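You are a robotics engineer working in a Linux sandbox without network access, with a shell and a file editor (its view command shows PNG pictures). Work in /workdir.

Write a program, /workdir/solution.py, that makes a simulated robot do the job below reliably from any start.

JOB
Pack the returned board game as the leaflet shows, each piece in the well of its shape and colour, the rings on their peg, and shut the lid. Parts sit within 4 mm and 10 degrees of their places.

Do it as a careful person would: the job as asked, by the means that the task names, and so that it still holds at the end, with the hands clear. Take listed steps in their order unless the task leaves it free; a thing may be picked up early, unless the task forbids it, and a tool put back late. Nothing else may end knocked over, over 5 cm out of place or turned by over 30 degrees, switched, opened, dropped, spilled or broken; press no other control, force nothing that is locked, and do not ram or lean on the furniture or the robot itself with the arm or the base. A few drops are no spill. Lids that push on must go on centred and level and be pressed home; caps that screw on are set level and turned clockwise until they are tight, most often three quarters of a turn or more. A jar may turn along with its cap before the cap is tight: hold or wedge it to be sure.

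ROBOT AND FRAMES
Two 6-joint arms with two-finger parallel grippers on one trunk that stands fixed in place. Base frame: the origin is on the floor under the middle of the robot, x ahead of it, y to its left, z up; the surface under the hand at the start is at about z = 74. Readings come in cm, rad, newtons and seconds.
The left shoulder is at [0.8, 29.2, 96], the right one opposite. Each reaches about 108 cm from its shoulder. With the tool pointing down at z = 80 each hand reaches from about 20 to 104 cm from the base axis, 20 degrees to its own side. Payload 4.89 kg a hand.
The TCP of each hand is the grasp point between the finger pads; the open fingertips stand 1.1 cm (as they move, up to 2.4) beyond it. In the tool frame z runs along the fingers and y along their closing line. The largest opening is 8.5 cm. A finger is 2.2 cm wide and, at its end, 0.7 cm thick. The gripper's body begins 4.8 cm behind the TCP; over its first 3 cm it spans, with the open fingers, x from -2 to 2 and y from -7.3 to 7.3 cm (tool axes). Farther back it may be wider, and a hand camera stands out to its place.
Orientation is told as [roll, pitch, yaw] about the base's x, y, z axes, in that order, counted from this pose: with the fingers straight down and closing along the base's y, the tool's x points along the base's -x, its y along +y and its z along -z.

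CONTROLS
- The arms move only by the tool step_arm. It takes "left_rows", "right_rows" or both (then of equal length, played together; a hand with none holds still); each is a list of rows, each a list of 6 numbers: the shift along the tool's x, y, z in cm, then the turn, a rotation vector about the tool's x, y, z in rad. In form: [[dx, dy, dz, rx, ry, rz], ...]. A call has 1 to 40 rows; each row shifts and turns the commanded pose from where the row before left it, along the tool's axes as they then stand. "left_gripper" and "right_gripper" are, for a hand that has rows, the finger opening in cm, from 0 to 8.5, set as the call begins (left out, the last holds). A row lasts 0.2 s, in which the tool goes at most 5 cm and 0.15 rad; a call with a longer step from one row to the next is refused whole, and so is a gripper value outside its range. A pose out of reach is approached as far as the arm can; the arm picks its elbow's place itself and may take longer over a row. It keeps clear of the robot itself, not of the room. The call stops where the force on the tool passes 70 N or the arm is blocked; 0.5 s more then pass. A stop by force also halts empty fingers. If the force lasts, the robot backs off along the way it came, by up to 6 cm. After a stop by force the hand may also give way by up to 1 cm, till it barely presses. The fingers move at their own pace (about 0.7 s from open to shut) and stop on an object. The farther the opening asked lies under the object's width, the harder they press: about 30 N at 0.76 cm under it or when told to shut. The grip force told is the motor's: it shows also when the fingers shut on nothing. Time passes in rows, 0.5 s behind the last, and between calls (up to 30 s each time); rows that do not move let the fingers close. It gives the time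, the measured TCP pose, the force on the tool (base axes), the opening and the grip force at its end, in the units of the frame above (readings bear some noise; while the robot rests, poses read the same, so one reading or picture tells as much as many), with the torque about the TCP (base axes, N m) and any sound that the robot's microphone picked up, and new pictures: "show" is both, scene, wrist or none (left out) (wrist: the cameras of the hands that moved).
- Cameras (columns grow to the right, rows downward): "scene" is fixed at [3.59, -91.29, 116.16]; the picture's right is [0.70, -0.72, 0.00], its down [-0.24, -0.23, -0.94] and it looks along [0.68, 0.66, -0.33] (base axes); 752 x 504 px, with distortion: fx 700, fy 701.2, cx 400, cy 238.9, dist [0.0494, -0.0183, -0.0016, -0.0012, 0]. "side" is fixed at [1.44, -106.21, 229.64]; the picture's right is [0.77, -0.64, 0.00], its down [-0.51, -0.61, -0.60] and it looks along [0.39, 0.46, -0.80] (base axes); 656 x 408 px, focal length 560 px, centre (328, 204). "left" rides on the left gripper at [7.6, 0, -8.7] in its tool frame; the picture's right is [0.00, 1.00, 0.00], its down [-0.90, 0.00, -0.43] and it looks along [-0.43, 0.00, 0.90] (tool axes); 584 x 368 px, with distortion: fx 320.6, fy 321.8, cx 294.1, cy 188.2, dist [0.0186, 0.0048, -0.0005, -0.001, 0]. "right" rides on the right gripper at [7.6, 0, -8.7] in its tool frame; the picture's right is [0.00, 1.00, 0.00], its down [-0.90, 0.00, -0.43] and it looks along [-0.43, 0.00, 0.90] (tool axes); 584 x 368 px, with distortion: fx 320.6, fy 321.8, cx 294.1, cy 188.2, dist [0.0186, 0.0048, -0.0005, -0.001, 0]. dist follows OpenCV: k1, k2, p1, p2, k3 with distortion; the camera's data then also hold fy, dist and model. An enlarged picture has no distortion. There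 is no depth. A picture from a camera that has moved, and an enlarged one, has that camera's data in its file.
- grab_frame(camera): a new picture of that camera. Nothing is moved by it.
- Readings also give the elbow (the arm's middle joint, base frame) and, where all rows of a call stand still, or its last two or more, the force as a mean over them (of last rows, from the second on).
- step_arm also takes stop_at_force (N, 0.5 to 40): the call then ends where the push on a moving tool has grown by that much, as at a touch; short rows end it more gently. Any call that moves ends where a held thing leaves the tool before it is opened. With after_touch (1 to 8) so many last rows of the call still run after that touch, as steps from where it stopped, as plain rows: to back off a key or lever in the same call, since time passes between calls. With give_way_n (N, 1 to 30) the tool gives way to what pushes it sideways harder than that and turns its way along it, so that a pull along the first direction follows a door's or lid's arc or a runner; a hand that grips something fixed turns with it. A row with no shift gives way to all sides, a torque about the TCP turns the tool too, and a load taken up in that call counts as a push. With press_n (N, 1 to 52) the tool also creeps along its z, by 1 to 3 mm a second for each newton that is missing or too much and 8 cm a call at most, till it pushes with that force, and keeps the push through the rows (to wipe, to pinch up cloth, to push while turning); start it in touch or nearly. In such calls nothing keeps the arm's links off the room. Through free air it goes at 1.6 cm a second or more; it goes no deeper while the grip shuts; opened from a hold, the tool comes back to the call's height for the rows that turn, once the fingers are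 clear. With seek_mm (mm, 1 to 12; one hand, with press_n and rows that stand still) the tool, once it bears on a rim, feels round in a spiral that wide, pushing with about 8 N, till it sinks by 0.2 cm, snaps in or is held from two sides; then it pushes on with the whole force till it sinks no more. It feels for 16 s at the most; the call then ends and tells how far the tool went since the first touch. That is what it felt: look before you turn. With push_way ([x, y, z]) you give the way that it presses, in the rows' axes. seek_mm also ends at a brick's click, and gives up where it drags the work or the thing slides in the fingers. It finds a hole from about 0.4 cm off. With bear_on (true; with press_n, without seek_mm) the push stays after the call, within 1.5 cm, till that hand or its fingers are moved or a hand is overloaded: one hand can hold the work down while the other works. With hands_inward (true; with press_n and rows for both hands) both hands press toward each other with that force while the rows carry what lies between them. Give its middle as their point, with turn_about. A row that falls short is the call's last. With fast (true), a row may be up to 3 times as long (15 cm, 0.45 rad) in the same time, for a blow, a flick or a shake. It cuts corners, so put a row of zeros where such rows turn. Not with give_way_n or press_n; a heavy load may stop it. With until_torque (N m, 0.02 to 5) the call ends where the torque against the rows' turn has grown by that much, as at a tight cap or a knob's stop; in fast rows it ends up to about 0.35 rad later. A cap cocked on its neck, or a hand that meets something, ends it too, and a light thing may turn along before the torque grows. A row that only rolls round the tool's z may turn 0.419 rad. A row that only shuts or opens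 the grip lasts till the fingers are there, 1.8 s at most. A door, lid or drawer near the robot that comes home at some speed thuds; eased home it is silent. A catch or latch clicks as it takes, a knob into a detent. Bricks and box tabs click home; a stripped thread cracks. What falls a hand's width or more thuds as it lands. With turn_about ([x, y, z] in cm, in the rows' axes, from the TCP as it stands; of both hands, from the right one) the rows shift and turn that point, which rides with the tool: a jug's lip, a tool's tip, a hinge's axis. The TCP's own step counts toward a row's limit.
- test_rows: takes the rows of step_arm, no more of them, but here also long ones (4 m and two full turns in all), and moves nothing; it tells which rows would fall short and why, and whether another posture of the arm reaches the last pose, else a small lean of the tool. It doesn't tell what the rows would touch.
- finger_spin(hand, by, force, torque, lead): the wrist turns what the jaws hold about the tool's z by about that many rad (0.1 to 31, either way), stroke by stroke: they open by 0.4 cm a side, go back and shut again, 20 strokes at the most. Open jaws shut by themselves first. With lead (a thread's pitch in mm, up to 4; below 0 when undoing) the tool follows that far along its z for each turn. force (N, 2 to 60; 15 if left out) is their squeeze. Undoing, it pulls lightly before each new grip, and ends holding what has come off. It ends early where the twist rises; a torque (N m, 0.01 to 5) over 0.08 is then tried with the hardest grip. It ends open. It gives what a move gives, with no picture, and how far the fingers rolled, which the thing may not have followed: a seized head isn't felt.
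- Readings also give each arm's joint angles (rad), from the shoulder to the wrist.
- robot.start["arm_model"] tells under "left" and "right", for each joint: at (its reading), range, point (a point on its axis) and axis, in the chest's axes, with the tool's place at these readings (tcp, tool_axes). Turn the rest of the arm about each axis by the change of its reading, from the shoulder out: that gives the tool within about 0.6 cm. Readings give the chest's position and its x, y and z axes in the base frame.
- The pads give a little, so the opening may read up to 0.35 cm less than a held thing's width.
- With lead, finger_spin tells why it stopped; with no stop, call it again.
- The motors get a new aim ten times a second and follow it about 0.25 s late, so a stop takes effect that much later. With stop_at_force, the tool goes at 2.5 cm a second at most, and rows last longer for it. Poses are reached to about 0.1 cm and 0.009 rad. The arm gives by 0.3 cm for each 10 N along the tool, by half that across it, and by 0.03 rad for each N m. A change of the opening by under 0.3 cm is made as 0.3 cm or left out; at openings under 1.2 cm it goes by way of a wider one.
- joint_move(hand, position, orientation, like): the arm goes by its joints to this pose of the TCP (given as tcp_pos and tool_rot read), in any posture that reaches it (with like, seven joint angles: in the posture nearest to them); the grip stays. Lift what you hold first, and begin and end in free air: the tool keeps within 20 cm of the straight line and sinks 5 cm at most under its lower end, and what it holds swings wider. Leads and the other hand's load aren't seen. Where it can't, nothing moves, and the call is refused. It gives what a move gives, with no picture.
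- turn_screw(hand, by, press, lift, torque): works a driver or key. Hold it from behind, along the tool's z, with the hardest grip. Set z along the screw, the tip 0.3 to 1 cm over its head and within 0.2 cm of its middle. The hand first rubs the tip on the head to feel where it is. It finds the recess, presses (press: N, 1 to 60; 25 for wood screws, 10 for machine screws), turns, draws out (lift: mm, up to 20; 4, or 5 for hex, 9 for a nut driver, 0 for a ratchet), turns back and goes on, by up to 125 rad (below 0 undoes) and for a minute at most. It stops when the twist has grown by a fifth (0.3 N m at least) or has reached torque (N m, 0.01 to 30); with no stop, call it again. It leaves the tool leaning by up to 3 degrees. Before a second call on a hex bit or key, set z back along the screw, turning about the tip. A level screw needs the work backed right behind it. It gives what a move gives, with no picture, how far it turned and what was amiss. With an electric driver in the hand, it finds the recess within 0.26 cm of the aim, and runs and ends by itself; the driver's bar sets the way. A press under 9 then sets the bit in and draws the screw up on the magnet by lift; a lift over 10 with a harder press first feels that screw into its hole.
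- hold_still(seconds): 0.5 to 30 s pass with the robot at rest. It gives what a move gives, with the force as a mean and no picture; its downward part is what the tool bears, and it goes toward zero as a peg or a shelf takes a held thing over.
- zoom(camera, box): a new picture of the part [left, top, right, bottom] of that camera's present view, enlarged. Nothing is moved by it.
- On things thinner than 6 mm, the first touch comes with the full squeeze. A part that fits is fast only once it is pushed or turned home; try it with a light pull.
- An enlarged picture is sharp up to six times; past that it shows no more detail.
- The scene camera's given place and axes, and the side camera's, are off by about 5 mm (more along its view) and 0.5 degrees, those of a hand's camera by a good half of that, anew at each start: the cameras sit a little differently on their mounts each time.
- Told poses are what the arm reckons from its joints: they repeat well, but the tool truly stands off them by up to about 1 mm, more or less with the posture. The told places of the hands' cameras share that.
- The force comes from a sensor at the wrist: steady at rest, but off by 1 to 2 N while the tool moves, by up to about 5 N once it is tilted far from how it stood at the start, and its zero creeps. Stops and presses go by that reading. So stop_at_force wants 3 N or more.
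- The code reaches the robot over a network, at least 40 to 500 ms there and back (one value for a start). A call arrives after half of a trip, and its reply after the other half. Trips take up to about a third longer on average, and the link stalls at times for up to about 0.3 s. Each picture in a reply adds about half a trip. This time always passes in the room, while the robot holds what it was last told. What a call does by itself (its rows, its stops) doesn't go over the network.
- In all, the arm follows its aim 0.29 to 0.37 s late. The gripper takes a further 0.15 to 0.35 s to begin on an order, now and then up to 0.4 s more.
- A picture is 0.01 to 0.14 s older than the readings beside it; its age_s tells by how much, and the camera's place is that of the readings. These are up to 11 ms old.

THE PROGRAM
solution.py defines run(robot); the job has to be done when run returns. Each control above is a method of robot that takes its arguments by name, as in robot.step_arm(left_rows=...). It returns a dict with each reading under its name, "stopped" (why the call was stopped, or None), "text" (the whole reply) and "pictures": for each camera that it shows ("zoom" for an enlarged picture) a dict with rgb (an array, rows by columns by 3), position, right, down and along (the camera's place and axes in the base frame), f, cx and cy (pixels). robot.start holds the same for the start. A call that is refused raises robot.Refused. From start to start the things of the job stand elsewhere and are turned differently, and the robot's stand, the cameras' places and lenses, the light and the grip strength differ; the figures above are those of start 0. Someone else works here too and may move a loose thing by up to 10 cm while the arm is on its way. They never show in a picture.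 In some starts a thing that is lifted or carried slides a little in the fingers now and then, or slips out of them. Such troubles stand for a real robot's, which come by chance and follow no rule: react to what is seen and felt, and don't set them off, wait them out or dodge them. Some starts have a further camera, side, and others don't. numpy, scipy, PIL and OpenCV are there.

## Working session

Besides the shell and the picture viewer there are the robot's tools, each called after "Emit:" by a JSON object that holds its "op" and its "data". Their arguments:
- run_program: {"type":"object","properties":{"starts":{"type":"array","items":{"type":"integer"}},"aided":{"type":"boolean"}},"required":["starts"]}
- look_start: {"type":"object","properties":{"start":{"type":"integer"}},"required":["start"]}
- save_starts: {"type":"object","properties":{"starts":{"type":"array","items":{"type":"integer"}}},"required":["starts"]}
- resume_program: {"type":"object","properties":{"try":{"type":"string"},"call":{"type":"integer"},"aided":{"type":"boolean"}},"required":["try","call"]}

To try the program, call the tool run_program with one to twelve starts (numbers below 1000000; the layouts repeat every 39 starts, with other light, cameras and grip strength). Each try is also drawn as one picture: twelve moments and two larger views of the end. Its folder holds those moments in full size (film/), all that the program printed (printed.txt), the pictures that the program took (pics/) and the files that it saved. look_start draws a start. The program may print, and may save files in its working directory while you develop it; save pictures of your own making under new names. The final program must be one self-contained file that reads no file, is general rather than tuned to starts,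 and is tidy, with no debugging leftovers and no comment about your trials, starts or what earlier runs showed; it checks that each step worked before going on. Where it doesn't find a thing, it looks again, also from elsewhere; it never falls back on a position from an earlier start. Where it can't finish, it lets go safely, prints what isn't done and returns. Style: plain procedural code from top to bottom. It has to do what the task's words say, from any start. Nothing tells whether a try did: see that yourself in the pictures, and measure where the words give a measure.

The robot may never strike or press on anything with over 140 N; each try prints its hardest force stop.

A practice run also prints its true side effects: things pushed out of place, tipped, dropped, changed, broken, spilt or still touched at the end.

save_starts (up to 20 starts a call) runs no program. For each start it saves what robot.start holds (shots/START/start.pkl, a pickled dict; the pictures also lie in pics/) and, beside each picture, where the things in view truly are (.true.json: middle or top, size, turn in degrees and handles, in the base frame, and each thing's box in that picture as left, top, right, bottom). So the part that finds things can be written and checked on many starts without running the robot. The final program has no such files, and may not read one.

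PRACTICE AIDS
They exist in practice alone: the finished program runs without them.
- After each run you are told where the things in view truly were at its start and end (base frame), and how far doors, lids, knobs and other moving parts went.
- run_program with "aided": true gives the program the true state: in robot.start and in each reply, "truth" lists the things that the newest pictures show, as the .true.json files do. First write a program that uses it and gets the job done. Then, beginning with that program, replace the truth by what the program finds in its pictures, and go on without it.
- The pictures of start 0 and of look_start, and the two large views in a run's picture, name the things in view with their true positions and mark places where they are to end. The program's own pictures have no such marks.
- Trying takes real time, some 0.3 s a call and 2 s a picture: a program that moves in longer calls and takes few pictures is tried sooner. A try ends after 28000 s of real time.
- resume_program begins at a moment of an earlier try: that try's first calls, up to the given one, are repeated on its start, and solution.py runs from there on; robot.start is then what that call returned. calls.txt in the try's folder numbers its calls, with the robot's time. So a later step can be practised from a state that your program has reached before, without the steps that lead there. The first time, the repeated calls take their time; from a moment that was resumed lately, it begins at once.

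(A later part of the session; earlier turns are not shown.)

```bash
cd /workdir && grep -n "^# -----" solution.py; awk '/^# -+ the arms/,/^# -+ (seeing|vision|pictures)/' solution.py | head -420
```

```text
18:# ---------------------------------------------------------------- geometry
164:# ---------------------------------------------------------------- the game
304:# ---------------------------------------------------------------- the arms
550:# ---------------------------------------------------------------- pictures
1092:# ---------------------------------------------------------------- planning
1290:# ---------------------------------------------------------------- keeping track of things
1578:# ---------------------------------------------------------------- handling the pieces
1796:# ---------------------------------------------------------------- the lid
1964:# ---------------------------------------------------------------- making room
2117:# ---------------------------------------------------------------- the job
# ---------------------------------------------------------------- the arms

TOOL_DOWN = np.diag([-1.0, 1.0, -1.0])
EYE = pose((7.6, 0, -8.7), (0, -0.444, 0)) @ pose(turn=(0, 0, np.pi / 2))
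WIDEST = 8.5
CARRY = TABLE + 6.3
LINK_RADII = np.repeat([6.8, 5.0, 5.6, 6.7, 6.3, 6.0, 5.0, 4.7], [7, 9, 1, 1, 1, 1, 1, 8])
BALL = unit(np.delete(grid(*[(-1, 0, 1)] * 3), 13, 0)) * 1.1


def other(hand):
    return HANDS[hand == "left"]


def side(hand):
    return 1 if hand == "left" else -1


def tip(opening):
    """How far the fingertips stand beyond the TCP."""
    return np.sqrt(5.749 ** 2 - (opening / 2 - 0.55) ** 2) - 3.3


@functools.lru_cache(None)
def gripper(opening):
    """The gripper as convex bodies in the tool's frame, and as balls (middle, radius) that cover it."""
    y, z, knuckle = opening / 2, tip(opening), 6.1 + 0.145 * opening
    finger = [(y, z), (y + 0.7, z), (y + 1.3, z - 0.6), (y + 1.3, z - 3.9), (y, z - 3.9)]
    link = [(y, z - 3.9), (y + 1.6, z - 3.9), (y + 3.2, z - 5), (knuckle, -5), (knuckle, -8.5), (3.7, -10), (y, -10)]
    hulls = [np.array([(x, way * a, b) for x in (-half, half) for a, b in profile])
             for profile, half in ((finger, 1.1), (link, 1.9)) for way in (-1, 1)]
    skins = [np.vstack([hull, edges_of(hull, step)[:, :3]]) for hull, step in zip(hulls, (0.6, 0.6, 1.5, 1.5))]
    balls = [np.c_[skin, np.full(len(skin), radius)] for skin, radius in zip(skins, (0, 0, 0.2, 0.2))]
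    balls += [grid([0], [-2, 0, 2], [-7], [2.5]), grid([0], [0], [-9.5, -12.5, -15.5], [4.3]),
              grid([-4], [0], [-9.5, -11.5], [2.4]), grid([5.5, 8.2], [0], [-9.7, -11], [2.4])]
    return [solid(hull) for hull in hulls], np.vstack(balls)


def links(hand, tools):
    """For each tool pose, the middles of balls along the arm, the play left to its reach, and its bearing."""
    base = np.array([6, 42 * side(hand), 96])
    z = tools[:, :3, 2]
    wrist = tools[:, :3, 3] - 24.2 * z
    dx, dy, _ = (wrist - base).T
    bearing = np.arctan2(dy, dx) + side(hand) * np.arcsin(13.4 / np.hypot(dx, dy).clip(14))
    out = np.stack([np.cos(bearing), np.sin(bearing), 0 * bearing], 1)
    inward = side(hand) * np.cross(out, UP)
    axis = unit(np.cross(inward, z)) * side(hand)
    second = wrist - 10 * axis
    first = second - 13.4 * inward
    reach = norm(first - base, axis=1)
    rise = np.arcsin((first - base)[:, 2] / reach) + np.arccos(((reach ** 2 + 269.6) / (85 * reach)).clip(-1, 1))
    elbow = base + 42.5 * (np.cos(rise)[:, None] * out + np.sin(rise)[:, None] * UP)
    spans = ((base + 13.8 * inward, elbow + 13.8 * inward, 7), (elbow, first, 11), (first - 2 * inward, second, 4),
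             (second - 2 * axis, wrist, 4), (wrist - 2 * z, wrist + 5 * z, 3))
    roll = np.arccos((-tools[:, :3, 0] * axis).sum(1).clip(-1, 1))
    play = np.min([81 - reach, reach - 28, 20 * (2.9 - roll), 30 * (0.86 - abs((z * inward).sum(1))),
                   30 * (-z[:, 2] - 0.3)], 0)
    return np.concatenate([np.linspace(a, b, n, axis=1) for a, b, n in spans], 1), play, bearing


def arm_bodies(hand, T, opening):
    middles = links(hand, T[None])[0][0]
    balls = np.split(middles[:, None] + LINK_RADII[:, None, None] * BALL, [7, 18, 22, 26])
    housing = gripper(opening)[1]
    housing = housing[housing[:, 3] > 1]
    balls.append(apply(T, housing[:, None, :3] + housing[:, None, 3:] * BALL))
    return [solid(ball.reshape(-1, 3)) for ball in balls] + [placed(body, T) for body in gripper(opening)[0]]


def clearance(hand, tools, opening, bodies, load=()):
    """For each tool pose, the least gap (2 at most) to the table, to the bodies and to the end of the arm's reach."""
    if len(tools) > 1000:
        return np.concatenate([clearance(hand, half, opening, bodies, load) for half in np.array_split(tools, 2)])
    middles, play, _ = links(hand, tools)
    gaps = play.clip(max=2)
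    live = np.flatnonzero(play > -2)
    balls = np.vstack([gripper(opening)[1]] + [np.r_[point, 0] for point in load])
    points = balls[:, :3] @ tools[live, :3, :3].transpose(0, 2, 1) + tools[live, None, :3, 3]
    points = np.concatenate([points, middles[live]], 1)
    radii = np.r_[balls[:, 3], LINK_RADII]
    gaps[live] = gaps[live].clip(max=(points[..., 2] - radii - TABLE).min(1))
    owner, radii, points = np.repeat(live, len(radii)), np.tile(radii, len(live)), points.reshape(-1, 3).T
    for body in sorted(bodies, key=lambda body: -body["corners"][:, 2].max()):
        low, high = body["corners"].min(0) - 2, body["corners"].max(0) + 2
        keep = points[2] - radii < high[2]
        if not keep.all():
            owner, radii, points = owner[keep], radii[keep], points[:, keep]
        near = np.flatnonzero(abs(points[1] - (low + high)[1] / 2) < (high - low)[1] / 2 + radii)
        near = near[abs(points[0, near] - (low + high)[0] / 2) < (high - low)[0] / 2 + radii[near]]
        np.minimum.at(gaps, owner[near], outside(body, points[:, near].T) - radii[near])
    return gaps


def tools_at(stances):
    """Tool poses from stances. A stance is the place, the lean about x and y, and the yaw."""
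    stances = np.atleast_2d(stances)
    turns = Rotation.from_rotvec(stances[:, 3:] * [1, 1, 0]) * Rotation.from_rotvec(stances[:, 3:] * UP)
    tools = np.tile(np.eye(4), (len(stances), 1, 1))
    tools[:, :3, :3], tools[:, :3, 3] = turns.as_matrix() @ TOOL_DOWN, stances[:, :3]
    return tools


def stances_of(hand, tools):
    """The stances of tool poses, with the yaw counted the way round that the wrist can go."""
    z = tools[:, :3, 2]
    leans = unit(np.cross(z, UP)) * np.arccos(-z[:, 2:].clip(-1, 1))
    flat = Rotation.from_rotvec(-leans).as_matrix() @ tools[:, :3, :3] @ TOOL_DOWN
    bearing = links(hand, tools)[2]
    return np.c_[tools[:, :3, 3], leans[:, :2], bearing + wrap(np.arctan2(flat[:, 1, 0], flat[:, 0, 0]) - bearing)]


def span(a, b):
    """The length of the way between stances, with turns counted at the gripper's radius."""
    return norm((b - a) * [1, 1, 1, 25, 25, 10], axis=-1)


@functools.lru_cache(None)
def home(hand):
    return tools_at([40, 52 * side(hand), 106, 0, 0, 0.4 * side(hand)])[0]


def tool(hand):
    reading = state["reading"]
    T = pose(reading[hand + "_tcp_pos"])
    T[:3, :3] = Rotation.from_euler("xyz", reading[hand + "_tool_rot"]).as_matrix() @ TOOL_DOWN
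    return T


def opening_of(hand):
    return round(float(np.clip(state["reading"][hand + "_opening"], 0, WIDEST)), 1)


def station(hand):
    """Where this hand stays while the other works: at home, unless it holds the lid."""
    return state["lid holders"].get(hand, home(hand))


def obstacles(hand, without=None, short=0.0):
    """All that this arm must keep off. The wells' rims count as so much short of their height."""
    tray = case_bodies(TRAY[:1] + [placed(rim, pose(-short * UP)) for rim in TRAY[1:]])
    return things(without) + tray + lid_bodies() + arm_bodies(other(hand), station(other(hand)), WIDEST)


def play_rows(hand, tools, opening=None, **options):
    """Take the tool through these poses, a row each. Tells whether it went all the way."""
    if opening is not None:
        options[hand + "_gripper"] = float(np.clip(opening, 0, WIDEST))
    for first in range(0, len(tools), 40):
        poses = [tool(hand), *tools[first:first + 40]]
        steps = [inv(a) @ b for a, b in zip(poses, poses[1:])]
        options[hand + "_rows"] = [np.r_[step[:3, 3], turn_of(step)].round(5).tolist() for step in steps]
        try:
            state["reading"] = state["robot"].step_arm(**options)
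        except state["robot"].Refused as refusal:
            print(f"A move was refused: {refusal}")
            return False
        if state["load"][hand]:
            state["load"][hand]["pose"] = tool(hand) @ inv(state["load"][hand]["grasp"])
        if state["reading"]["stopped"] or "leant on" in state["reading"]["text"]:
            return False
    return True


def glide(hand, goal, pace=3.5, **options):
    """A straight move that starts and ends softly; pace is the longest row."""
    a, b = stances_of(hand, np.array([tool(hand), goal]))
    rows = int(1.6 * max(norm(b[:3] - a[:3]) / pace, norm(b[3:] - a[3:]) / 0.12)) + 2
    shares = np.r_[(1 - np.cos(np.arange(1, rows + 1) * np.pi / rows)) / 2, 1]
    return play_rows(hand, tools_at(a + shares[:, None] * (b - a)), **options)


def set_fingers(hand, opening):
    play_rows(hand, [tool(hand)] * 5, opening)


def risk(stances):
    """How much worse than a low carry over the bare table it is to lose a load here."""
    places = stances[..., :3]
    return (1 + 0.1 * (places[..., 2] - CARRY - 3).clip(0) + 2 * over_case(places)
            + (outside(state["top"], places) + 8).clip(0, 12))


def route(hand, start, goal, opening, bodies, load=()):
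    """Tool poses that lead clear of the bodies to the goal, by a safe way for a load; None if none are found."""
    ends = np.array([start, goal])
    gaps = clearance(hand, ends, opening, bodies, load) - 0.15
    if gaps[1] < -0.6:
        return None

    def free(stances):
        eased = np.minimum(gaps[0] + 0.05 * (1 - 3 * min(gaps[0], 0)) * span(a, stances),
                           gaps[1] + 0.05 * span(b, stances))
        return clearance(hand, tools_at(stances), opening, bodies, load) > eased.clip(max=0.8)

    nodes = a, b = stances_of(hand, ends)
    dice = np.random.default_rng(0)
    for count in (0, 45, 70):
        if count:
            more = a + dice.choice([0, 0.25, 0.5, 0.75, 1], (400, 1)) * (b - a)
            more += dice.random((400, 1)) * dice.normal(size=more.shape) * [20, 20, 0, 0.3, 0.3, 0.4]
            more[:, 2] += 30 * (dice.random(400) * 1.5 - 0.5).clip(0) ** 1.5
            more = np.vstack([[end + [0, 0, rise, 0, 0, 0] for end in (a, b) for rise in (4, 12, 20, 26)], more])
            more = more[(more[:, 0] > 36) & (more[:, 2] < 118) & (more[:, 1] * side(hand) > -45)]
            nodes = np.vstack([nodes, more[free(more)][:count]])
        i, j = np.triu_indices(len(nodes), 1)
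        for share in (0.5, 0.25, 0.75):
            keep = free(nodes[i] + share * (nodes[j] - nodes[i])) if len(i) else []
            i, j = i[keep], j[keep]
        costs = np.full((len(nodes),) * 2, np.inf)
        costs[i, j] = costs[j, i] = 3 + span(nodes[i], nodes[j]) * (
            risk(np.linspace(nodes[i], nodes[j], 7)).mean(0) if len(load) else 1)
        passed = set()
        for _ in range(150):
            before = dijkstra(costs, indices=1, return_predecessors=True)[1]
            if before[0] < 0:
                break
            chain = [0]
            while chain[-1] != 1:
                chain.append(before[chain[-1]])
            for i, j in set(zip(chain, chain[1:])) - passed:
                if not free(np.linspace(nodes[i], nodes[j], int(span(nodes[i], nodes[j]) / 1.2) + 2)).all():
                    costs[i, j] = costs[j, i] = np.inf
                    break
                passed.add((i, j))
            else:
                return list(tools_at(nodes[chain[1:]]))
    return None


def go(hand, goal, opening=None):
    """Go to the goal round all obstacles, with the other arm out of the way. Tells whether it got there."""
    mate = other(hand)
    if apart(tool(mate), station(mate))[0] > 2 and not travel(
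            mate, home(mate), things() + case_bodies(TRAY) + lid_bodies() + arm_bodies(hand, tool(hand), WIDEST)):
        return False
    return travel(hand, goal, obstacles(hand, state["load"][hand]), opening)


def travel(hand, goal, bodies, opening=None):
    width, load = max(opening_of(hand), round(opening or 0, 1)), state["load"][hand]
    corners = apply(inv(tool(hand)), body_of(load)["corners"]) if load else ()
    way = route(hand, tool(hand), goal, width, bodies, corners)
    return way is not None and all(glide(hand, T, opening=opening) for T in way) and apart(tool(hand), goal)[0] < 1


# ---------------------------------------------------------------- pictures
```

```bash
cd /workdir && sed -n 550,1091p solution.py
```

```text
# ---------------------------------------------------------------- pictures

# The range of hue, and the least purity where the colour is light and where it is dark.
HUES = {"red": (-25, 12, 0.3, 0.35), "orange": (12, 37, 0.36, 0.55), "yellow": (37, 68, 0.39, 0.62),
        "green": (85, 151, 0.22, 0.25), "teal": (149, 203, 0.22, 0.25), "blue": (203, 243, 0.3, 0.3),
        "purple": (248, 310, 0.22, 0.22)}


def told_mount(hand):
    """The camera's pose in the tool's frame, as it is told at the start."""
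    shot = state["robot"].start["pictures"][hand]
    return inv(tool(hand)) @ frame(unit(np.array(shot["down"])), unit(np.array(shot["along"])), shot["position"])


def view_of(shot, hand):
    """A picture of a hand's camera, with the parts of the robot that may hide things in it."""
    screens = [placed(body, tool(hand)) for body in gripper(opening_of(hand))[0]]
    return {"hand": hand, "lens": shot, "tool": tool(hand), "size": np.array(shot["rgb"].shape[1::-1]),
            "rgb": cv2.GaussianBlur(shot["rgb"].astype(np.float32), (0, 0), 0.8),
            "screens": screens + arm_bodies(other(hand), tool(other(hand)), WIDEST)[1:]}


def camera(view):
    return view["tool"] @ state["mount"][view["hand"]]


def pixels(view, points):
    """Where points that are given in the camera's frame show in the picture."""
    lens = view["lens"]
    k1, k2, p1, p2, k3 = lens.get("dist", [0] * 5)
    depth = np.maximum(points[..., 2], 0.1)
    x, y = points[..., 0] / depth, points[..., 1] / depth
    r = np.minimum(x * x + y * y, 3)
    gain = 1 + k1 * r + k2 * r ** 2 + k3 * r ** 3
    return np.stack([lens["cx"] + lens["f"] * (x * gain + 2 * p1 * x * y + p2 * (r + 2 * x * x)),
                     lens["cy"] + lens.get("fy", lens["f"]) * (y * gain + 2 * p2 * x * y + p1 * (r + 2 * y * y))], -1)


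def project(view, points):
    return pixels(view, apply(inv(camera(view)), points))


def ground(view, spot, level):
    """The point at this height that a pixel shows."""
    lens = view["lens"]
    ray = np.array([0.0, 0.0, 1.0])
    for _ in range(4):
        ray[:2] += (spot - pixels(view, ray)) / lens["f"]
    eye, ray = camera(view)[:3, 3], camera(view)[:3, :3] @ ray
    return eye + ray * (level - eye[2]) / min(ray[2], -0.05)


def in_sight(view, points, bodies=(), border=4):
    spots, eye = project(view, points), camera(view)[:3, 3]
    seen = ((spots > border) & (spots < view["size"] - border)).all(1)
    seen[seen] = ~hidden(eye, points[seen], view["screens"], 0.12) & ~hidden(eye, points[seen], bodies)
    return seen


def sample(image, spots):
    spots = np.float32(spots)
    return cv2.remap(image, spots[..., 0], spots[..., 1], cv2.INTER_LINEAR, borderMode=cv2.BORDER_REPLICATE)


def table_tint(views):
    """The colour that this camera gives to a grey as light as the table, which is beige."""
    points = grid(np.arange(58, 100), np.arange(-55, 50), [TABLE])
    rgb = np.vstack([sample(view["rgb"], project(view, points[in_sight(view, points)])[None])[0] for view in views])
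    return np.median(rgb[rgb[:, 1] > np.percentile(rgb[:, 1], 45)], 0) / np.float32([1, 0.975, 0.83])


def disc(size):
    return cv2.getStructuringElement(cv2.MORPH_ELLIPSE, (size, size))


def colours(view):
    """A mask of the picture for each colour."""
    if "masks" not in view:
        rgb = view["rgb"] / state["tint"][view["hand"]]
        (hue, purity, light), white = cv2.split(cv2.cvtColor(rgb, cv2.COLOR_RGB2HSV)), rgb.min(2)
        masks = {name: ((hue - low) % 360 < high - low) & (purity > np.where(light > 0.8, pale, dark)) & (light > 0.08)
                 for name, (low, high, pale, dark) in HUES.items()}
        masks["table"] = (abs(hue - 52) < 25) & (purity > 0.1) & (purity < 0.47 - 0.13 * light) & (light > 0.12)
        masks["grey"] = (purity < 0.13) | (abs(hue - 52) < 35) & (purity < 0.3)
        masks["wood"] = rgb[..., 0] > np.maximum(1.12 * rgb[..., 1], 1.25 * rgb[..., 2] + 0.01)
        masks["lit table"] = masks["table"] & (light > 0.72)
        light = light * (cv2.blur(np.float32(masks["table"]), (61, 61)) + 0.01) / (
            cv2.blur(light * masks["table"], (61, 61)) + 0.01)
        masks["pale"] = (purity < 0.11) & (light > 0.7)
        masks["white"] = (purity < 0.13) & (light > 1.14)
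        masks["black"] = (light < 0.78) & (purity < 0.25) & (0.92 * rgb[..., :2].max(2) < rgb[..., 2] + 0.005)
        masks["dark"] = masks["black"] | (light < 0.55)
        around = cv2.medianBlur(np.uint8(120 * white.clip(max=2)), 91) / 120
        masks["light"] = masks["grey"] & (white > 1.3 * around + 0.03)
        ridges = np.uint8(masks["grey"] & (cv2.morphologyEx(white, cv2.MORPH_TOPHAT, disc(7)) > 0.12))
        masks["posts"] = cv2.morphologyEx(ridges, cv2.MORPH_CLOSE, disc(15)) > 0
        view["masks"] = masks
    return view["masks"]


def edge_offsets(view, spots, normals, reach, signs):
    """How far along the normals the nearest strong edges lie, and how strong they are.

    A sign other than zero tells on which side the edge is lighter.
    """
    steps = np.arange(-reach - 1, reach + 1.01, 0.5)
    lines = spots[:, None] + steps[:, None] * normals[:, None]
    profile = sum(sample(view["rgb"], lines + aside * normals[:, None, ::-1] * [-1, 1]) for aside in (-1.5, 0, 1.5)) / 3
    change, steps = profile[:, 2:] - profile[:, :-2], steps[2:-2]
    slope = np.where(signs[:, None] == 0, norm(change, axis=2), (change.sum(2) * signs[:, None] / 1.73).clip(0))
    before, here, after = slope[:, :-2], slope[:, 1:-1], slope[:, 2:]
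    merit = np.where((here >= before) & (here > after), here * np.exp(-(steps / reach) ** 2), 0)
    best = np.arange(len(spots)), merit.argmax(1)
    shift = 0.25 * (before - after)[best] / np.minimum((before - 2 * here + after)[best], -1e-6)
    return steps[best[1]] + shift.clip(-0.5, 0.5), np.where(merit[best] > 0, here[best], 0)


def refine(views, T, marks, spread, reaches, axes=None, mount_spread=(0,) * 6):
    """Fit a body's pose to the edges in the views, and with mount_spread the camera's seat too.

    marks(view, pose) gives the visible edge points in the body's frame: point, way, sign and weight.
    The spreads tell how far the pose may be off along and about the axes; each reach is one round of search.
    Returns the pose, the seat's change and the share of the points that lie on an edge.
    """
    axes = T if axes is None else axes
    spread = np.r_[spread, mount_spread]
    free = np.flatnonzero(spread)
    x = np.zeros(12)

    def guess(x):
        return axes @ pose(x[:3], x[3:6]) @ inv(axes) @ T, pose(x[6:9], x[9:])

    def misfit(x):
        body, seat = guess(x)
        return np.concatenate([((pixels(view, apply(inv(camera(view) @ seat) @ body, points)) - spots) * normals).sum(1)
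                               for view, points, spots, normals, _ in matches])

    for reach in reaches:
        body, seat = guess(x)
        matches, count = [], 0
        for view in views:
            rows = marks(view, body)
            if len(rows) > 3:
                M = inv(camera(view) @ seat) @ body
                points = apply(M, rows[:, :3])
                spots = pixels(view, points)
                normals = unit(pixels(view, apply(M, rows[:, :3] + 0.01 * rows[:, 3:6])) - spots) @ [[0, 1], [-1, 0]]
                width = max(2, round(reach * view["lens"]["f"] / np.median(points[:, 2])))
                offsets, strength = edge_offsets(view, spots, normals, width, rows[:, 6])
                good = strength > 3
                matches.append((view, rows[good, :3], (spots + offsets[:, None] * normals)[good], normals[good],
                                rows[good, 7] * (strength[good] / 12).clip(max=1)))
                count += rows[:, 7].sum()
        weights = np.concatenate([[]] + [match[4] for match in matches])
        if len(weights) < 8:
            return T, np.eye(4), 0.0
        errors = misfit(x)
        slopes = np.transpose([(misfit(x + 0.01 * spread * np.eye(12)[n]) - errors) / 0.01 for n in free])
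        step = np.zeros(len(free))
        for scale in np.geomspace(width, max(0.6, width / 6), 6):
            weighted = slopes.T * weights / (1 + ((errors + slopes @ step) / scale) ** 2)
            step = -np.linalg.solve(weighted @ slopes + np.eye(len(free)), weighted @ errors + x[free] / spread[free])
        x[free] += step * spread[free]
    return *guess(x), np.sqrt(weights.clip(max=1))[abs(misfit(x)) < 1].sum() / count


def case_lines():
    """The case's edges: point, way, sign, how steeply the side at it must face the eye, which side that is,
    and how many pixels a cm it takes to make them out."""
    lines = [(line_of(INNER, WALL, 1.2), 1, -99, -1, 0), (line_of(OUTER, WALL, 1.2), 0, -99, 1, 0),
             (line_of(polygon(24, 1.75) + PEG, FLOOR, 1), -1, -99, 1, 0)]
    for _, outline in WELLS:
        inner, outer = grown(outline, 0.2), grown(outline, 0.45)
        lines += [(line_of(outline, FLOOR, 0.5), -1, -0.1, -1, 0), (line_of(inner, RIM, 0.5), 1, 0.15, -1, 13),
                  (line_of(outer, RIM, 0.5), -1, 0.15, 1, 13), (line_of(outer, FLOOR, 0.5), 1, 0.15, 1, 13)]
    rows = np.vstack([np.c_[line, np.tile(more, (len(line), 1))] for line, *more in lines])
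    return rows[rows[:, 1] < 11]


CASE_LINES = case_lines()


def case_marks(view, T):
    rows = CASE_LINES
    rays = apply(inv(T), camera(view)[:3, 3]) - rows[:, :3]
    facing = (np.cross(rows[:, 3:6], UP) * rays).sum(1) * rows[:, 8] / rays[:, 2]
    rows = rows[(facing > rows[:, 7]) & (view["lens"]["f"] / norm(rays, axis=1) > rows[:, 9])]
    points = apply(T, rows[:, :3] + 0.03 * UP)
    seen = in_sight(view, points, case_bodies(WALLS + [POST]) + lid_bodies(), 10)
    seen &= ~hidden(camera(view)[:3, 3], points, [body_of(piece) for piece in state["pieces"]], 0.25)
    return np.c_[rows[:, :7], np.ones(len(rows))][seen]


def box_marks(hulls, bodies, up_to=99):
    """The marks of a few big boxes that stand among these bodies: their edges, up to this y."""
    rows, own = np.vstack([edges_of(hull, 1.2) for hull in hulls]), [solid(hull) for hull in hulls]
    rows = np.c_[rows[:, :6], np.zeros(len(rows)), np.ones(len(rows))][rows[:, 1] < up_to]

    def marks(view, T):
        seen = ~hidden(apply(inv(T), camera(view)[:3, 3]), rows[:, :3], own, -0.03)
        return rows[seen & in_sight(view, apply(T, rows[:, :3]), bodies)]

    return marks


def piece_marks(kind, bodies):
    """The marks of a kind of piece that stands among these bodies: its outline, its creases and its print."""
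    form = SHAPES[kind]

    def marks(view, T):
        eye = apply(inv(T), camera(view)[:3, 3])
        points, ways, first, second = np.split(form["fine edges" if norm(eye) < 35 else "edges"], 4, 1)
        rays = unit(eye - points)
        a, b, bend = (first * rays).sum(1), (second * rays).sum(1), (first * second).sum(1)
        outline = a * b < 0
        across = unit(np.cross(ways, rays))
        across *= np.sign((across * (first + second)).sum(1))[:, None]
        across = np.where(outline[:, None], across, unit(first + second))
        rounded = points + form["bevel"] * (across - (first + second) / (1 + bend)[:, None])
        seen = (outline | (a > 0.1) & (b > 0.1) & (bend < 0.7)) & ~hidden(eye, points, form["bodies"], -0.03)
        rows = np.c_[rounded, ways, 0 * a, np.where(outline, 1, 0.3)][seen]
        if len(form["lines"]) and unit(eye - form["middle"])[2] > 0.6:
            rows = np.vstack([rows, np.c_[form["lines"], np.tile([0, 1], (len(form["lines"]), 1))]])
        return rows[in_sight(view, apply(T, rows[:, :3]), bodies)]

    return marks


def colour_maps(views, level, names, bodies=()):
    """A grid of points at this height, half a cm apart, and for each colour the share of views that show it there."""
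    xs, ys = np.meshgrid(np.arange(34, 140, 0.5), np.arange(-95, 80, 0.5))
    cells = np.stack([xs, ys, np.full(xs.shape, level)], -1)
    votes = {name: np.zeros(xs.shape, np.float32) for name in names}
    looks = np.full(xs.shape, 0.1, np.float32)
    for view in views:
        seen = in_sight(view, cells.reshape(-1, 3), bodies).reshape(xs.shape)
        spots = project(view, cells)
        looks += seen
        for name in votes:
            votes[name] += seen * sample(np.float32(colours(view)[name]), spots)
    return cells, {name: votes[name] / looks for name in votes}


def find_top(views):
    """The space above the table's top."""
    cells, shares = colour_maps(views, TABLE, ["lit table"], lid_bodies())
    mask = cv2.morphologyEx(np.uint8(shares["lit table"] > 0.6), cv2.MORPH_OPEN, np.ones((9, 9)))
    _, labels, parts, _ = cv2.connectedComponentsWithStats(mask)
    outline = np.vstack([cells[(labels > 0) & (parts[labels, cv2.CC_STAT_AREA] > 1600), :2],
                         apply(state["case"], prism(OUTER, 0))[:, :2]])
    (front, right), (_, left) = outline.min(0), outline.max(0)
    return solid(prism(rectangle(70, left - right) + [front + 35, (left + right) / 2], 0, 200))


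def find_print(views, level, patches, window, yaws, bodies=()):
    """How well, and where on the table, a flat pattern of coloured patches matches the views."""
    cells, shares = colour_maps(views, level, {name for name, _ in patches}, bodies)
    half = int(2 * norm(window, axis=1).max()) + 1

    def drawn(outlines, yaw):
        canvas = np.zeros((2 * half + 1,) * 2, np.float32)
        for outline in outlines:
            corners = 2 * outline @ pose(turn=yaw * UP)[:2, :2].T + half
            cv2.fillConvexPoly(canvas, np.int32(16 * corners), 1, cv2.LINE_8, 4)
        return canvas

    results = []
    for yaw in yaws:
        match = 0
        for name in shares:
            inside = drawn([outline for colour, outline in patches if colour == name], yaw)
            rest = drawn([window], yaw) * (1 - inside)
            kernel = inside / inside.sum() - rest / rest.sum()
            match = match + cv2.filter2D(shares[name], -1, kernel, borderType=cv2.BORDER_CONSTANT)
        best = cells.reshape(-1, 3)[match.argmax()]
        results.append((match.max() / len(shares), pose((*best[:2], TABLE), yaw * UP)))
    return max(results, key=lambda result: result[0])


ON_TABLE = (1, 1, 0, 0, 0, 0.3)
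STANDING = (0.3, 0.3, 0, 0, 0, 0.15)
IN_WELL = (0.15, 0.15, 0, 0, 0, 0.08)


def find_case(views):
    """Find the case by its wells' colours. Tells how well they match."""
    patches = [(colour, outline) for colour, outline in WELLS if colour not in ("white", "black")]
    match, state["case"] = find_print(views, TABLE + 1, patches, INNER, np.radians(np.arange(0, 360, 4)))
    state["case"] = refine(views, state["case"], case_marks, ON_TABLE, (1.2, 0.8, 0.5, 0.3))[0]
    return match


def measure_lid(views, angles):
    """The angle at which the lid's edges fit the views best, and the share of them that fit."""
    marks = box_marks([LID], state["scenery"], -2)
    fits = [refine(views, lid_pose(angle), marks, (0, 0, 0, 0.1, 0, 0), (1.5, 0.7, 0.4)) for angle in angles]
    T, _, support = max(fits, key=lambda fit: fit[2])
    return -turn_of(inv(lid_pose(0)) @ T)[0], support


def find_scenery(views):
    """The leaflet by its white foot, and the stack of boxes by the print on top and then by its edges."""
    yaws, bodies = np.radians(np.arange(-30, 31, 2)), lid_bodies() + case_bodies(WALLS + TRAY[:1])
    strip = [("pale", rectangle(2.5, 42) + [1.25, 0])]
    top = [("teal", rectangle(20, 6) + [0, 10.3]), ("teal", rectangle(20, 4) - [0, 11.3]),
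           ("green", rectangle(18.4, 6.4) - [0, 5.8])]
    match, T = find_print(views, TABLE, strip, rectangle(6.5, 52) - [0.75, 0], yaws, bodies)
    found = [placed(LEAFLET, T)] if match > 0.35 else []
    match, T = find_print(views, TABLE + 10, top, rectangle(26, 33), yaws, bodies)
    if match > 0.35:
        marks = box_marks(stack(0), bodies + found)
        fitted, _, support = max((refine(views, T @ pose((x, 0, 0), yaw * UP), marks, ON_TABLE, (1.5, 1, 0.6, 0.4))
                                  for x, yaw in grid((-2, 0, 2, 4), (-0.06, 0.06))), key=lambda fit: fit[2])
        T, room = (fitted, 0.3) if support > 0.55 else (T, 2)
        found += [placed(solid(box), T) for box in stack(room)]
    return found


def calibrate(hand, views):
    """Find how this hand's camera truly sits, from its views of the case."""
    case, seat, support = refine(views, state["case"], case_marks, ON_TABLE, (0.8, 0.5, 0.3, 0.2, 0.15),
                                 mount_spread=(0.15, 0.15, 0.15, 0.002, 0.002, 0.002))
    if support > 0.4:
        state["case"], state["mount"][hand] = case, state["mount"][hand] @ seat


def rest_poses(kind, fallen):
    """The ways in which a piece can lie on a level surface, round the origin."""
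    form = SHAPES[kind]
    poses = []
    for roll in (0, *form["tumbles"]) if fallen else (0,):
        T, ways = pose(turn=(np.radians(roll), 0, 0)), 1 if roll % 180 else form["ways"]
        T = shifted(T, -apply(T, form["middle"]) * [1, 1, 0] - UP * apply(T, form["whole"]["corners"])[:, 2].min())
        poses += [pose(turn=yaw * UP) @ T for yaw in np.arange(0, 2 * np.pi / ways - 0.01, np.pi / 12)]
    return poses


def outline_of(view, corners):
    return cv2.convexHull(np.float32(project(view, corners)))


def painted(view, bodies):
    """A mask of the picture where these bodies show."""
    mask = np.zeros(view["rgb"].shape[:2], np.uint8)
    for body in bodies:
        if apply(inv(camera(view)), body["corners"])[:, 2].min() > 0.5:
            corners = np.int32(outline_of(view, body["corners"]).clip(-9999, 9999))
            cv2.fillConvexPoly(mask, corners, 1)
            cv2.polylines(mask, [corners], True, 1, 3)
    return mask > 0


def overlap(a, b):
    shared = cv2.intersectConvexConvex(a, b)[0]
    return shared / max(cv2.contourArea(a) + cv2.contourArea(b) - shared, 1)


def match_blob(view, blob, kind, fallen):
    """The pose in which this kind of piece explains a patch of colour best, and how well."""
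    form = SHAPES[kind]
    moments = cv2.moments(blob)
    centre = np.array([moments["m10"], moments["m01"]]) / moments["m00"]
    trials = []
    for T, coloured in itertools.product(rest_poses(kind, fallen), form["coloured"]):
        height = apply(T, coloured).mean(0)[2]
        start = ground(view, centre, TABLE + height)
        T = shifted(T, start - UP * height)
        own = cv2.moments(outline_of(view, apply(T, coloured)))
        if not 0.5 < moments["m00"] / max(own["m00"], 1) < 1.8:
            continue
        T = shifted(T, start - ground(view, np.array([own["m10"], own["m01"]]) / own["m00"], TABLE + height))
        trials.append((overlap(blob, outline_of(view, apply(T, coloured))), T, coloured))
    best = 0, None
    for fit, T, coloured in sorted(trials, key=lambda trial: -trial[0])[:4 if form["ways"] < 4 or fallen else 2]:
        if fit > 0.55:
            T, _, support = refine([view], T, piece_marks(kind, lid_bodies() + case_bodies(WALLS)),
                                   STANDING, (0.5, 0.3, 0.2), pose(apply(T, form["middle"])))
            fit = support * overlap(blob, outline_of(view, apply(T, coloured))) * (1 if upright(T) else 0.8)
            best = max(best, (fit, T), key=lambda pair: pair[0])
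    return best


def sightings(view, colour, fallen=False):
    """The loose pieces of this colour that the view shows."""
    eye = camera(view)[:3, 3]
    alike = view["screens"][:4] + (case_bodies(WALLS) + lid_bodies() if colour in ("orange", "black") else [])
    mask = np.uint8(colours(view)[colour] & ~painted(view, alike))
    gap = int(0.8 * view["lens"]["f"] / (eye[2] - TABLE)) | 1
    mask = cv2.morphologyEx(mask, cv2.MORPH_OPEN, np.ones((2, 2)))
    mask = cv2.morphologyEx(mask, cv2.MORPH_CLOSE, disc(gap))
    found = []
    for contour in cv2.findContours(mask, cv2.RETR_EXTERNAL, cv2.CHAIN_APPROX_SIMPLE)[0]:
        blob = np.float32(cv2.convexHull(contour))
        spot = ground(view, blob[:, 0].mean(0), TABLE + 1)
        scale = view["lens"]["f"] / norm(spot - eye)
        if (scale < 4 or not 1.5 < cv2.contourArea(blob) / scale ** 2 < 45 or over_case(spot)
                or hidden(eye, spot[None], state["scenery"])[0] or hidden(eye, spot[None], lid_bodies(), -1.5)[0]):
            continue
        around = blob[:, 0] + unit(blob[:, 0] - blob[:, 0].mean(0)) * 0.7 * scale
        if sample(np.float32(colours(view)["table"]), around[None]).mean() < 0.4:
            continue
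        kinds = sorted({place["kind"] for place in PLACES if place["colour"] == colour})
        (score, T), kind = max(((match_blob(view, blob, kind, fallen), kind) for kind in kinds),
                               key=lambda pair: pair[0][0])
        if score > 0.38:
            found.append({"kind": kind, "colour": colour, "pose": T, "score": score, "place": None, "scale": scale})
    return found


def covers(piece=None):
    return things(piece) + lid_bodies() + case_bodies(TRAY[1:])


def evidence(views, colour, cells):
    """For each view and cell, how much speaks for a coloured and for a bare part of an unknown piece of this colour.

    It runs from -1 to 1, and is 0 out of sight. In the dark case a die shows by its lightness, the timer by its posts.
    """
    alike = [body_of(piece) for piece in state["pieces"] if colour in ("white", "black", piece["colour"])]
    alike += state["scenery"] + case_bodies([solid(prism(grown(outline, 0.1), 0, FLOOR))
                                             for own, outline in WELLS if own == colour])
    if colour in ("red", "orange", "yellow", "black"):
        alike += case_bodies(WALLS + [POST]) + lid_bodies()
    weights = []
    for view in views:
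        masks, known = colours(view), painted(view, alike)
        shown, inside = masks[colour], painted(view, case_bodies([solid(prism(INNER, FLOOR, WALL))]))
        if colour == "white":
            shown = np.where(inside, masks["light"], shown)
        if colour == "black":
            shown, known = masks["dark"] | inside & masks["grey"], known | inside
        own = np.where(shown, np.where(known, 0.25, 1), -1)
        bare = inside * (2 * masks["posts"] - 1) if colour == "black" else np.interp(own, [-1, 0.25, 1], [0.3, 0, -1])
        both = sample(np.float32(np.dstack([own, bare])), project(view, cells).reshape(-1, 40, 2)).reshape(-1, 2)
        weights.append(both.T * in_sight(view, cells, covers()))
    return np.array(weights)


def taken_up(cells):
    """Which cells lie well inside something else, or beyond the table."""
    bodies = case_bodies(WALLS + TRAY[:1]) + lid_bodies() + [body_of(piece) for piece in state["pieces"]]
    taken = (cells[:, 2] < TABLE - 0.2) | (outside(state["top"], cells) > 2)
    for body in bodies:
        near = ((cells > body["corners"].min(0)) & (cells < body["corners"].max(0))).all(1)
        taken[near] |= outside(body, cells[near]) < -0.2
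    return taken


def plausible(kind, T):
    """Whether a piece could lie in this pose: on something, and not within another thing."""
    lowered = apply(T, SHAPES[kind]["skin"][:, :3]) - 1.2 * UP
    bearers = case_bodies(WALLS + TRAY + [POST]) + [body_of(piece) for piece in state["pieces"]]
    return ((lowered[:, 2].min() < TABLE or any(outside(body, lowered).min() < 0 for body in bearers))
            and not taken_up(apply(T, [SHAPES[kind]["middle"]]))[0])


def fit_piece(views, piece, spread, start=None):
    """The pose near the piece's own, or near the start, in which its edges fit the views, and the share that fit."""
    T, _, support = refine(views, piece["pose"] if start is None else start, piece_marks(piece["kind"], covers(piece)),
                           spread, (0.4, 0.25, 0.15), pose(middle_of(piece)))
    return T, support


def settled(kind, T):
    """Of the poses that look the same as T, the most upright; made exact if it stands on the table."""
    T = max((T @ turn for turn in SHAPES[kind]["turns"]), key=lambda P: 10 * P[2, 2] + P[2, 1])
    return pose((*T[:2, 3], TABLE), yaw_of(T) * UP) if T[2, 2] > 0.985 and abs(T[2, 3] - TABLE) < 0.3 else T


def pose_near(views, kind, colour, spot, guesses):
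    """The pose, any way up, in which such a piece near this spot explains the views best, and how well."""
    form, dice = SHAPES[kind], state["dice"]
    size, step = np.array([48, 48, 40]), 0.2
    origin = np.r_[spot[:2] - 24 * step, TABLE - 0.6]
    cells = origin + step * grid(*map(np.arange, size))
    weights, taken = evidence(views, colour, cells), taken_up(cells)
    rays = [unit(camera(view)[:3, 3] - spot) for view in views]
    looks = max(2.5, sum(in_sight(view, spot[None])[0] for view in views))

    def merits(middles, turns):
        R = turns.as_matrix()
        points = (form["skin"][:, :3] - form["middle"]) @ R.transpose(0, 2, 1) + middles[:, None]
        index = np.ravel_multi_index(np.moveaxis(np.int32((points - origin) / step + 0.5), -1, 0), size, "clip")
        return 4 * (sum(((ray @ R) @ form["skin"][:, 3:].T).clip(0) * weight[np.int8(form["bare"]), index]
                        for ray, weight in zip(rays, weights)) / looks - taken[index]).mean(1)

    def merit(T):
        return merits(apply(T, [form["middle"]]), Rotation.from_matrix([T[:3, :3]]))[0]

    middles, turns = spot + 0.6 * dice.normal(size=(3000, 3)), Rotation.from_quat(dice.normal(size=(3000, 4)))
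    best = np.argsort(-merits(middles, turns))[:50]
    for spread in np.geomspace(0.5, 0.05, 14):
        steps = spread * dice.normal(size=(50, 20, 6)) * (np.arange(20) > 0)[:, None]
        parents, steps = np.repeat(best, 20), steps.reshape(-1, 6)
        middles, turns = middles[parents] + steps[:, :3], Rotation.from_rotvec(steps[:, 3:]) * turns[parents]
        scores = merits(middles, turns)
        best = 20 * np.arange(50) + scores.reshape(50, 20).argmax(1)
    starts = []
    for n in best[np.argsort(-scores[best])]:
        T = pose(middles[n], turns[n].as_rotvec()) @ pose(-form["middle"])
        if len(starts) < 8 and all(min(apart(T @ turn, known)[1] for turn in form["turns"]) > 0.3 for known in starts):
            starts.append(settled(kind, T))
    below = *middles[scores.argmax(), :2], TABLE + FLOOR * over_case(spot)
    starts += sorted((shifted(T, below) for T in rest_poses(kind, True)), key=merit)[-3:]
    starts += [T for T in guesses if norm(apply(T, form["middle"]) - spot) < 2]
    fits = [fit_piece(views, {"kind": kind, "pose": T}, (0.25, 0.25, 0.25, 0.12, 0.12, 0.12)) for T in starts]
    T, score = max(((T, (merit(T) + support) / 2 - 0.4 * (not plausible(kind, T))) for T, support in fits),
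                   key=lambda pair: pair[1])
    return settled(kind, T), score


def sand_down(views, T):
    """The timer's pose, turned end for end if the views show the sand at its top."""
    purities = np.zeros(2)
    for view, end in itertools.product(views, (0, 1)):
        points = apply(T, prism(polygon(8, 0.4), 0.9 + 2.2 * end, 1.3 + 2.2 * end))
        rgb = sample(view["rgb"], project(view, points)[None]) / state["tint"][view["hand"]]
        hue, purity, _ = cv2.cvtColor(rgb, cv2.COLOR_RGB2HSV)[0].T
        purities[end] += (purity * (abs(hue - 45) < 20) * (purity < 0.65) * in_sight(view, points, covers())).sum()
    return T if purities[0] >= purities[1] else T @ pose(4.4 * UP, (np.pi, 0, 0))


def locate(views, kind, colour, aim, places):
    """The best pose for an unknown piece within 20 cm of the aim, on the table or in the case, and how well it fits."""
    cells = np.r_[aim[:2] - 20, TABLE + 0.5] + 0.5 * grid(range(80), range(80), range(10))
    votes = evidence(views, colour, cells).sum(0)
    votes = (votes.max(0) if colour == "black" else votes[0]).clip(0) ** 2 * ~taken_up(cells)
    votes = uniform_filter(votes.reshape(80, 80, 10), 3).ravel() / (1 + norm(cells - aim, axis=1) / 20)
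    spots = []
    for _ in range(3):
        spots.append(cells[votes.argmax()])
        votes[norm((cells - spots[-1])[:, :2], axis=1) < 3] = 0
    guesses = [state["case"] @ place["pose"] for place in places]
    spots[1:1] = [apply(T, SHAPES[kind]["middle"]) for T in guesses if norm(T[:3, 3] - aim) < 8]
    guesses += [T for place in places for T in cocked(place)]
    best = None, -9
    for spot in spots:
        if best[1] < 0.65:
            best = max(best, pose_near(views, kind, colour, spot, guesses), key=lambda pair: pair[1])
    return (sand_down(views, best[0]), best[1]) if kind == "sand timer" else best
```

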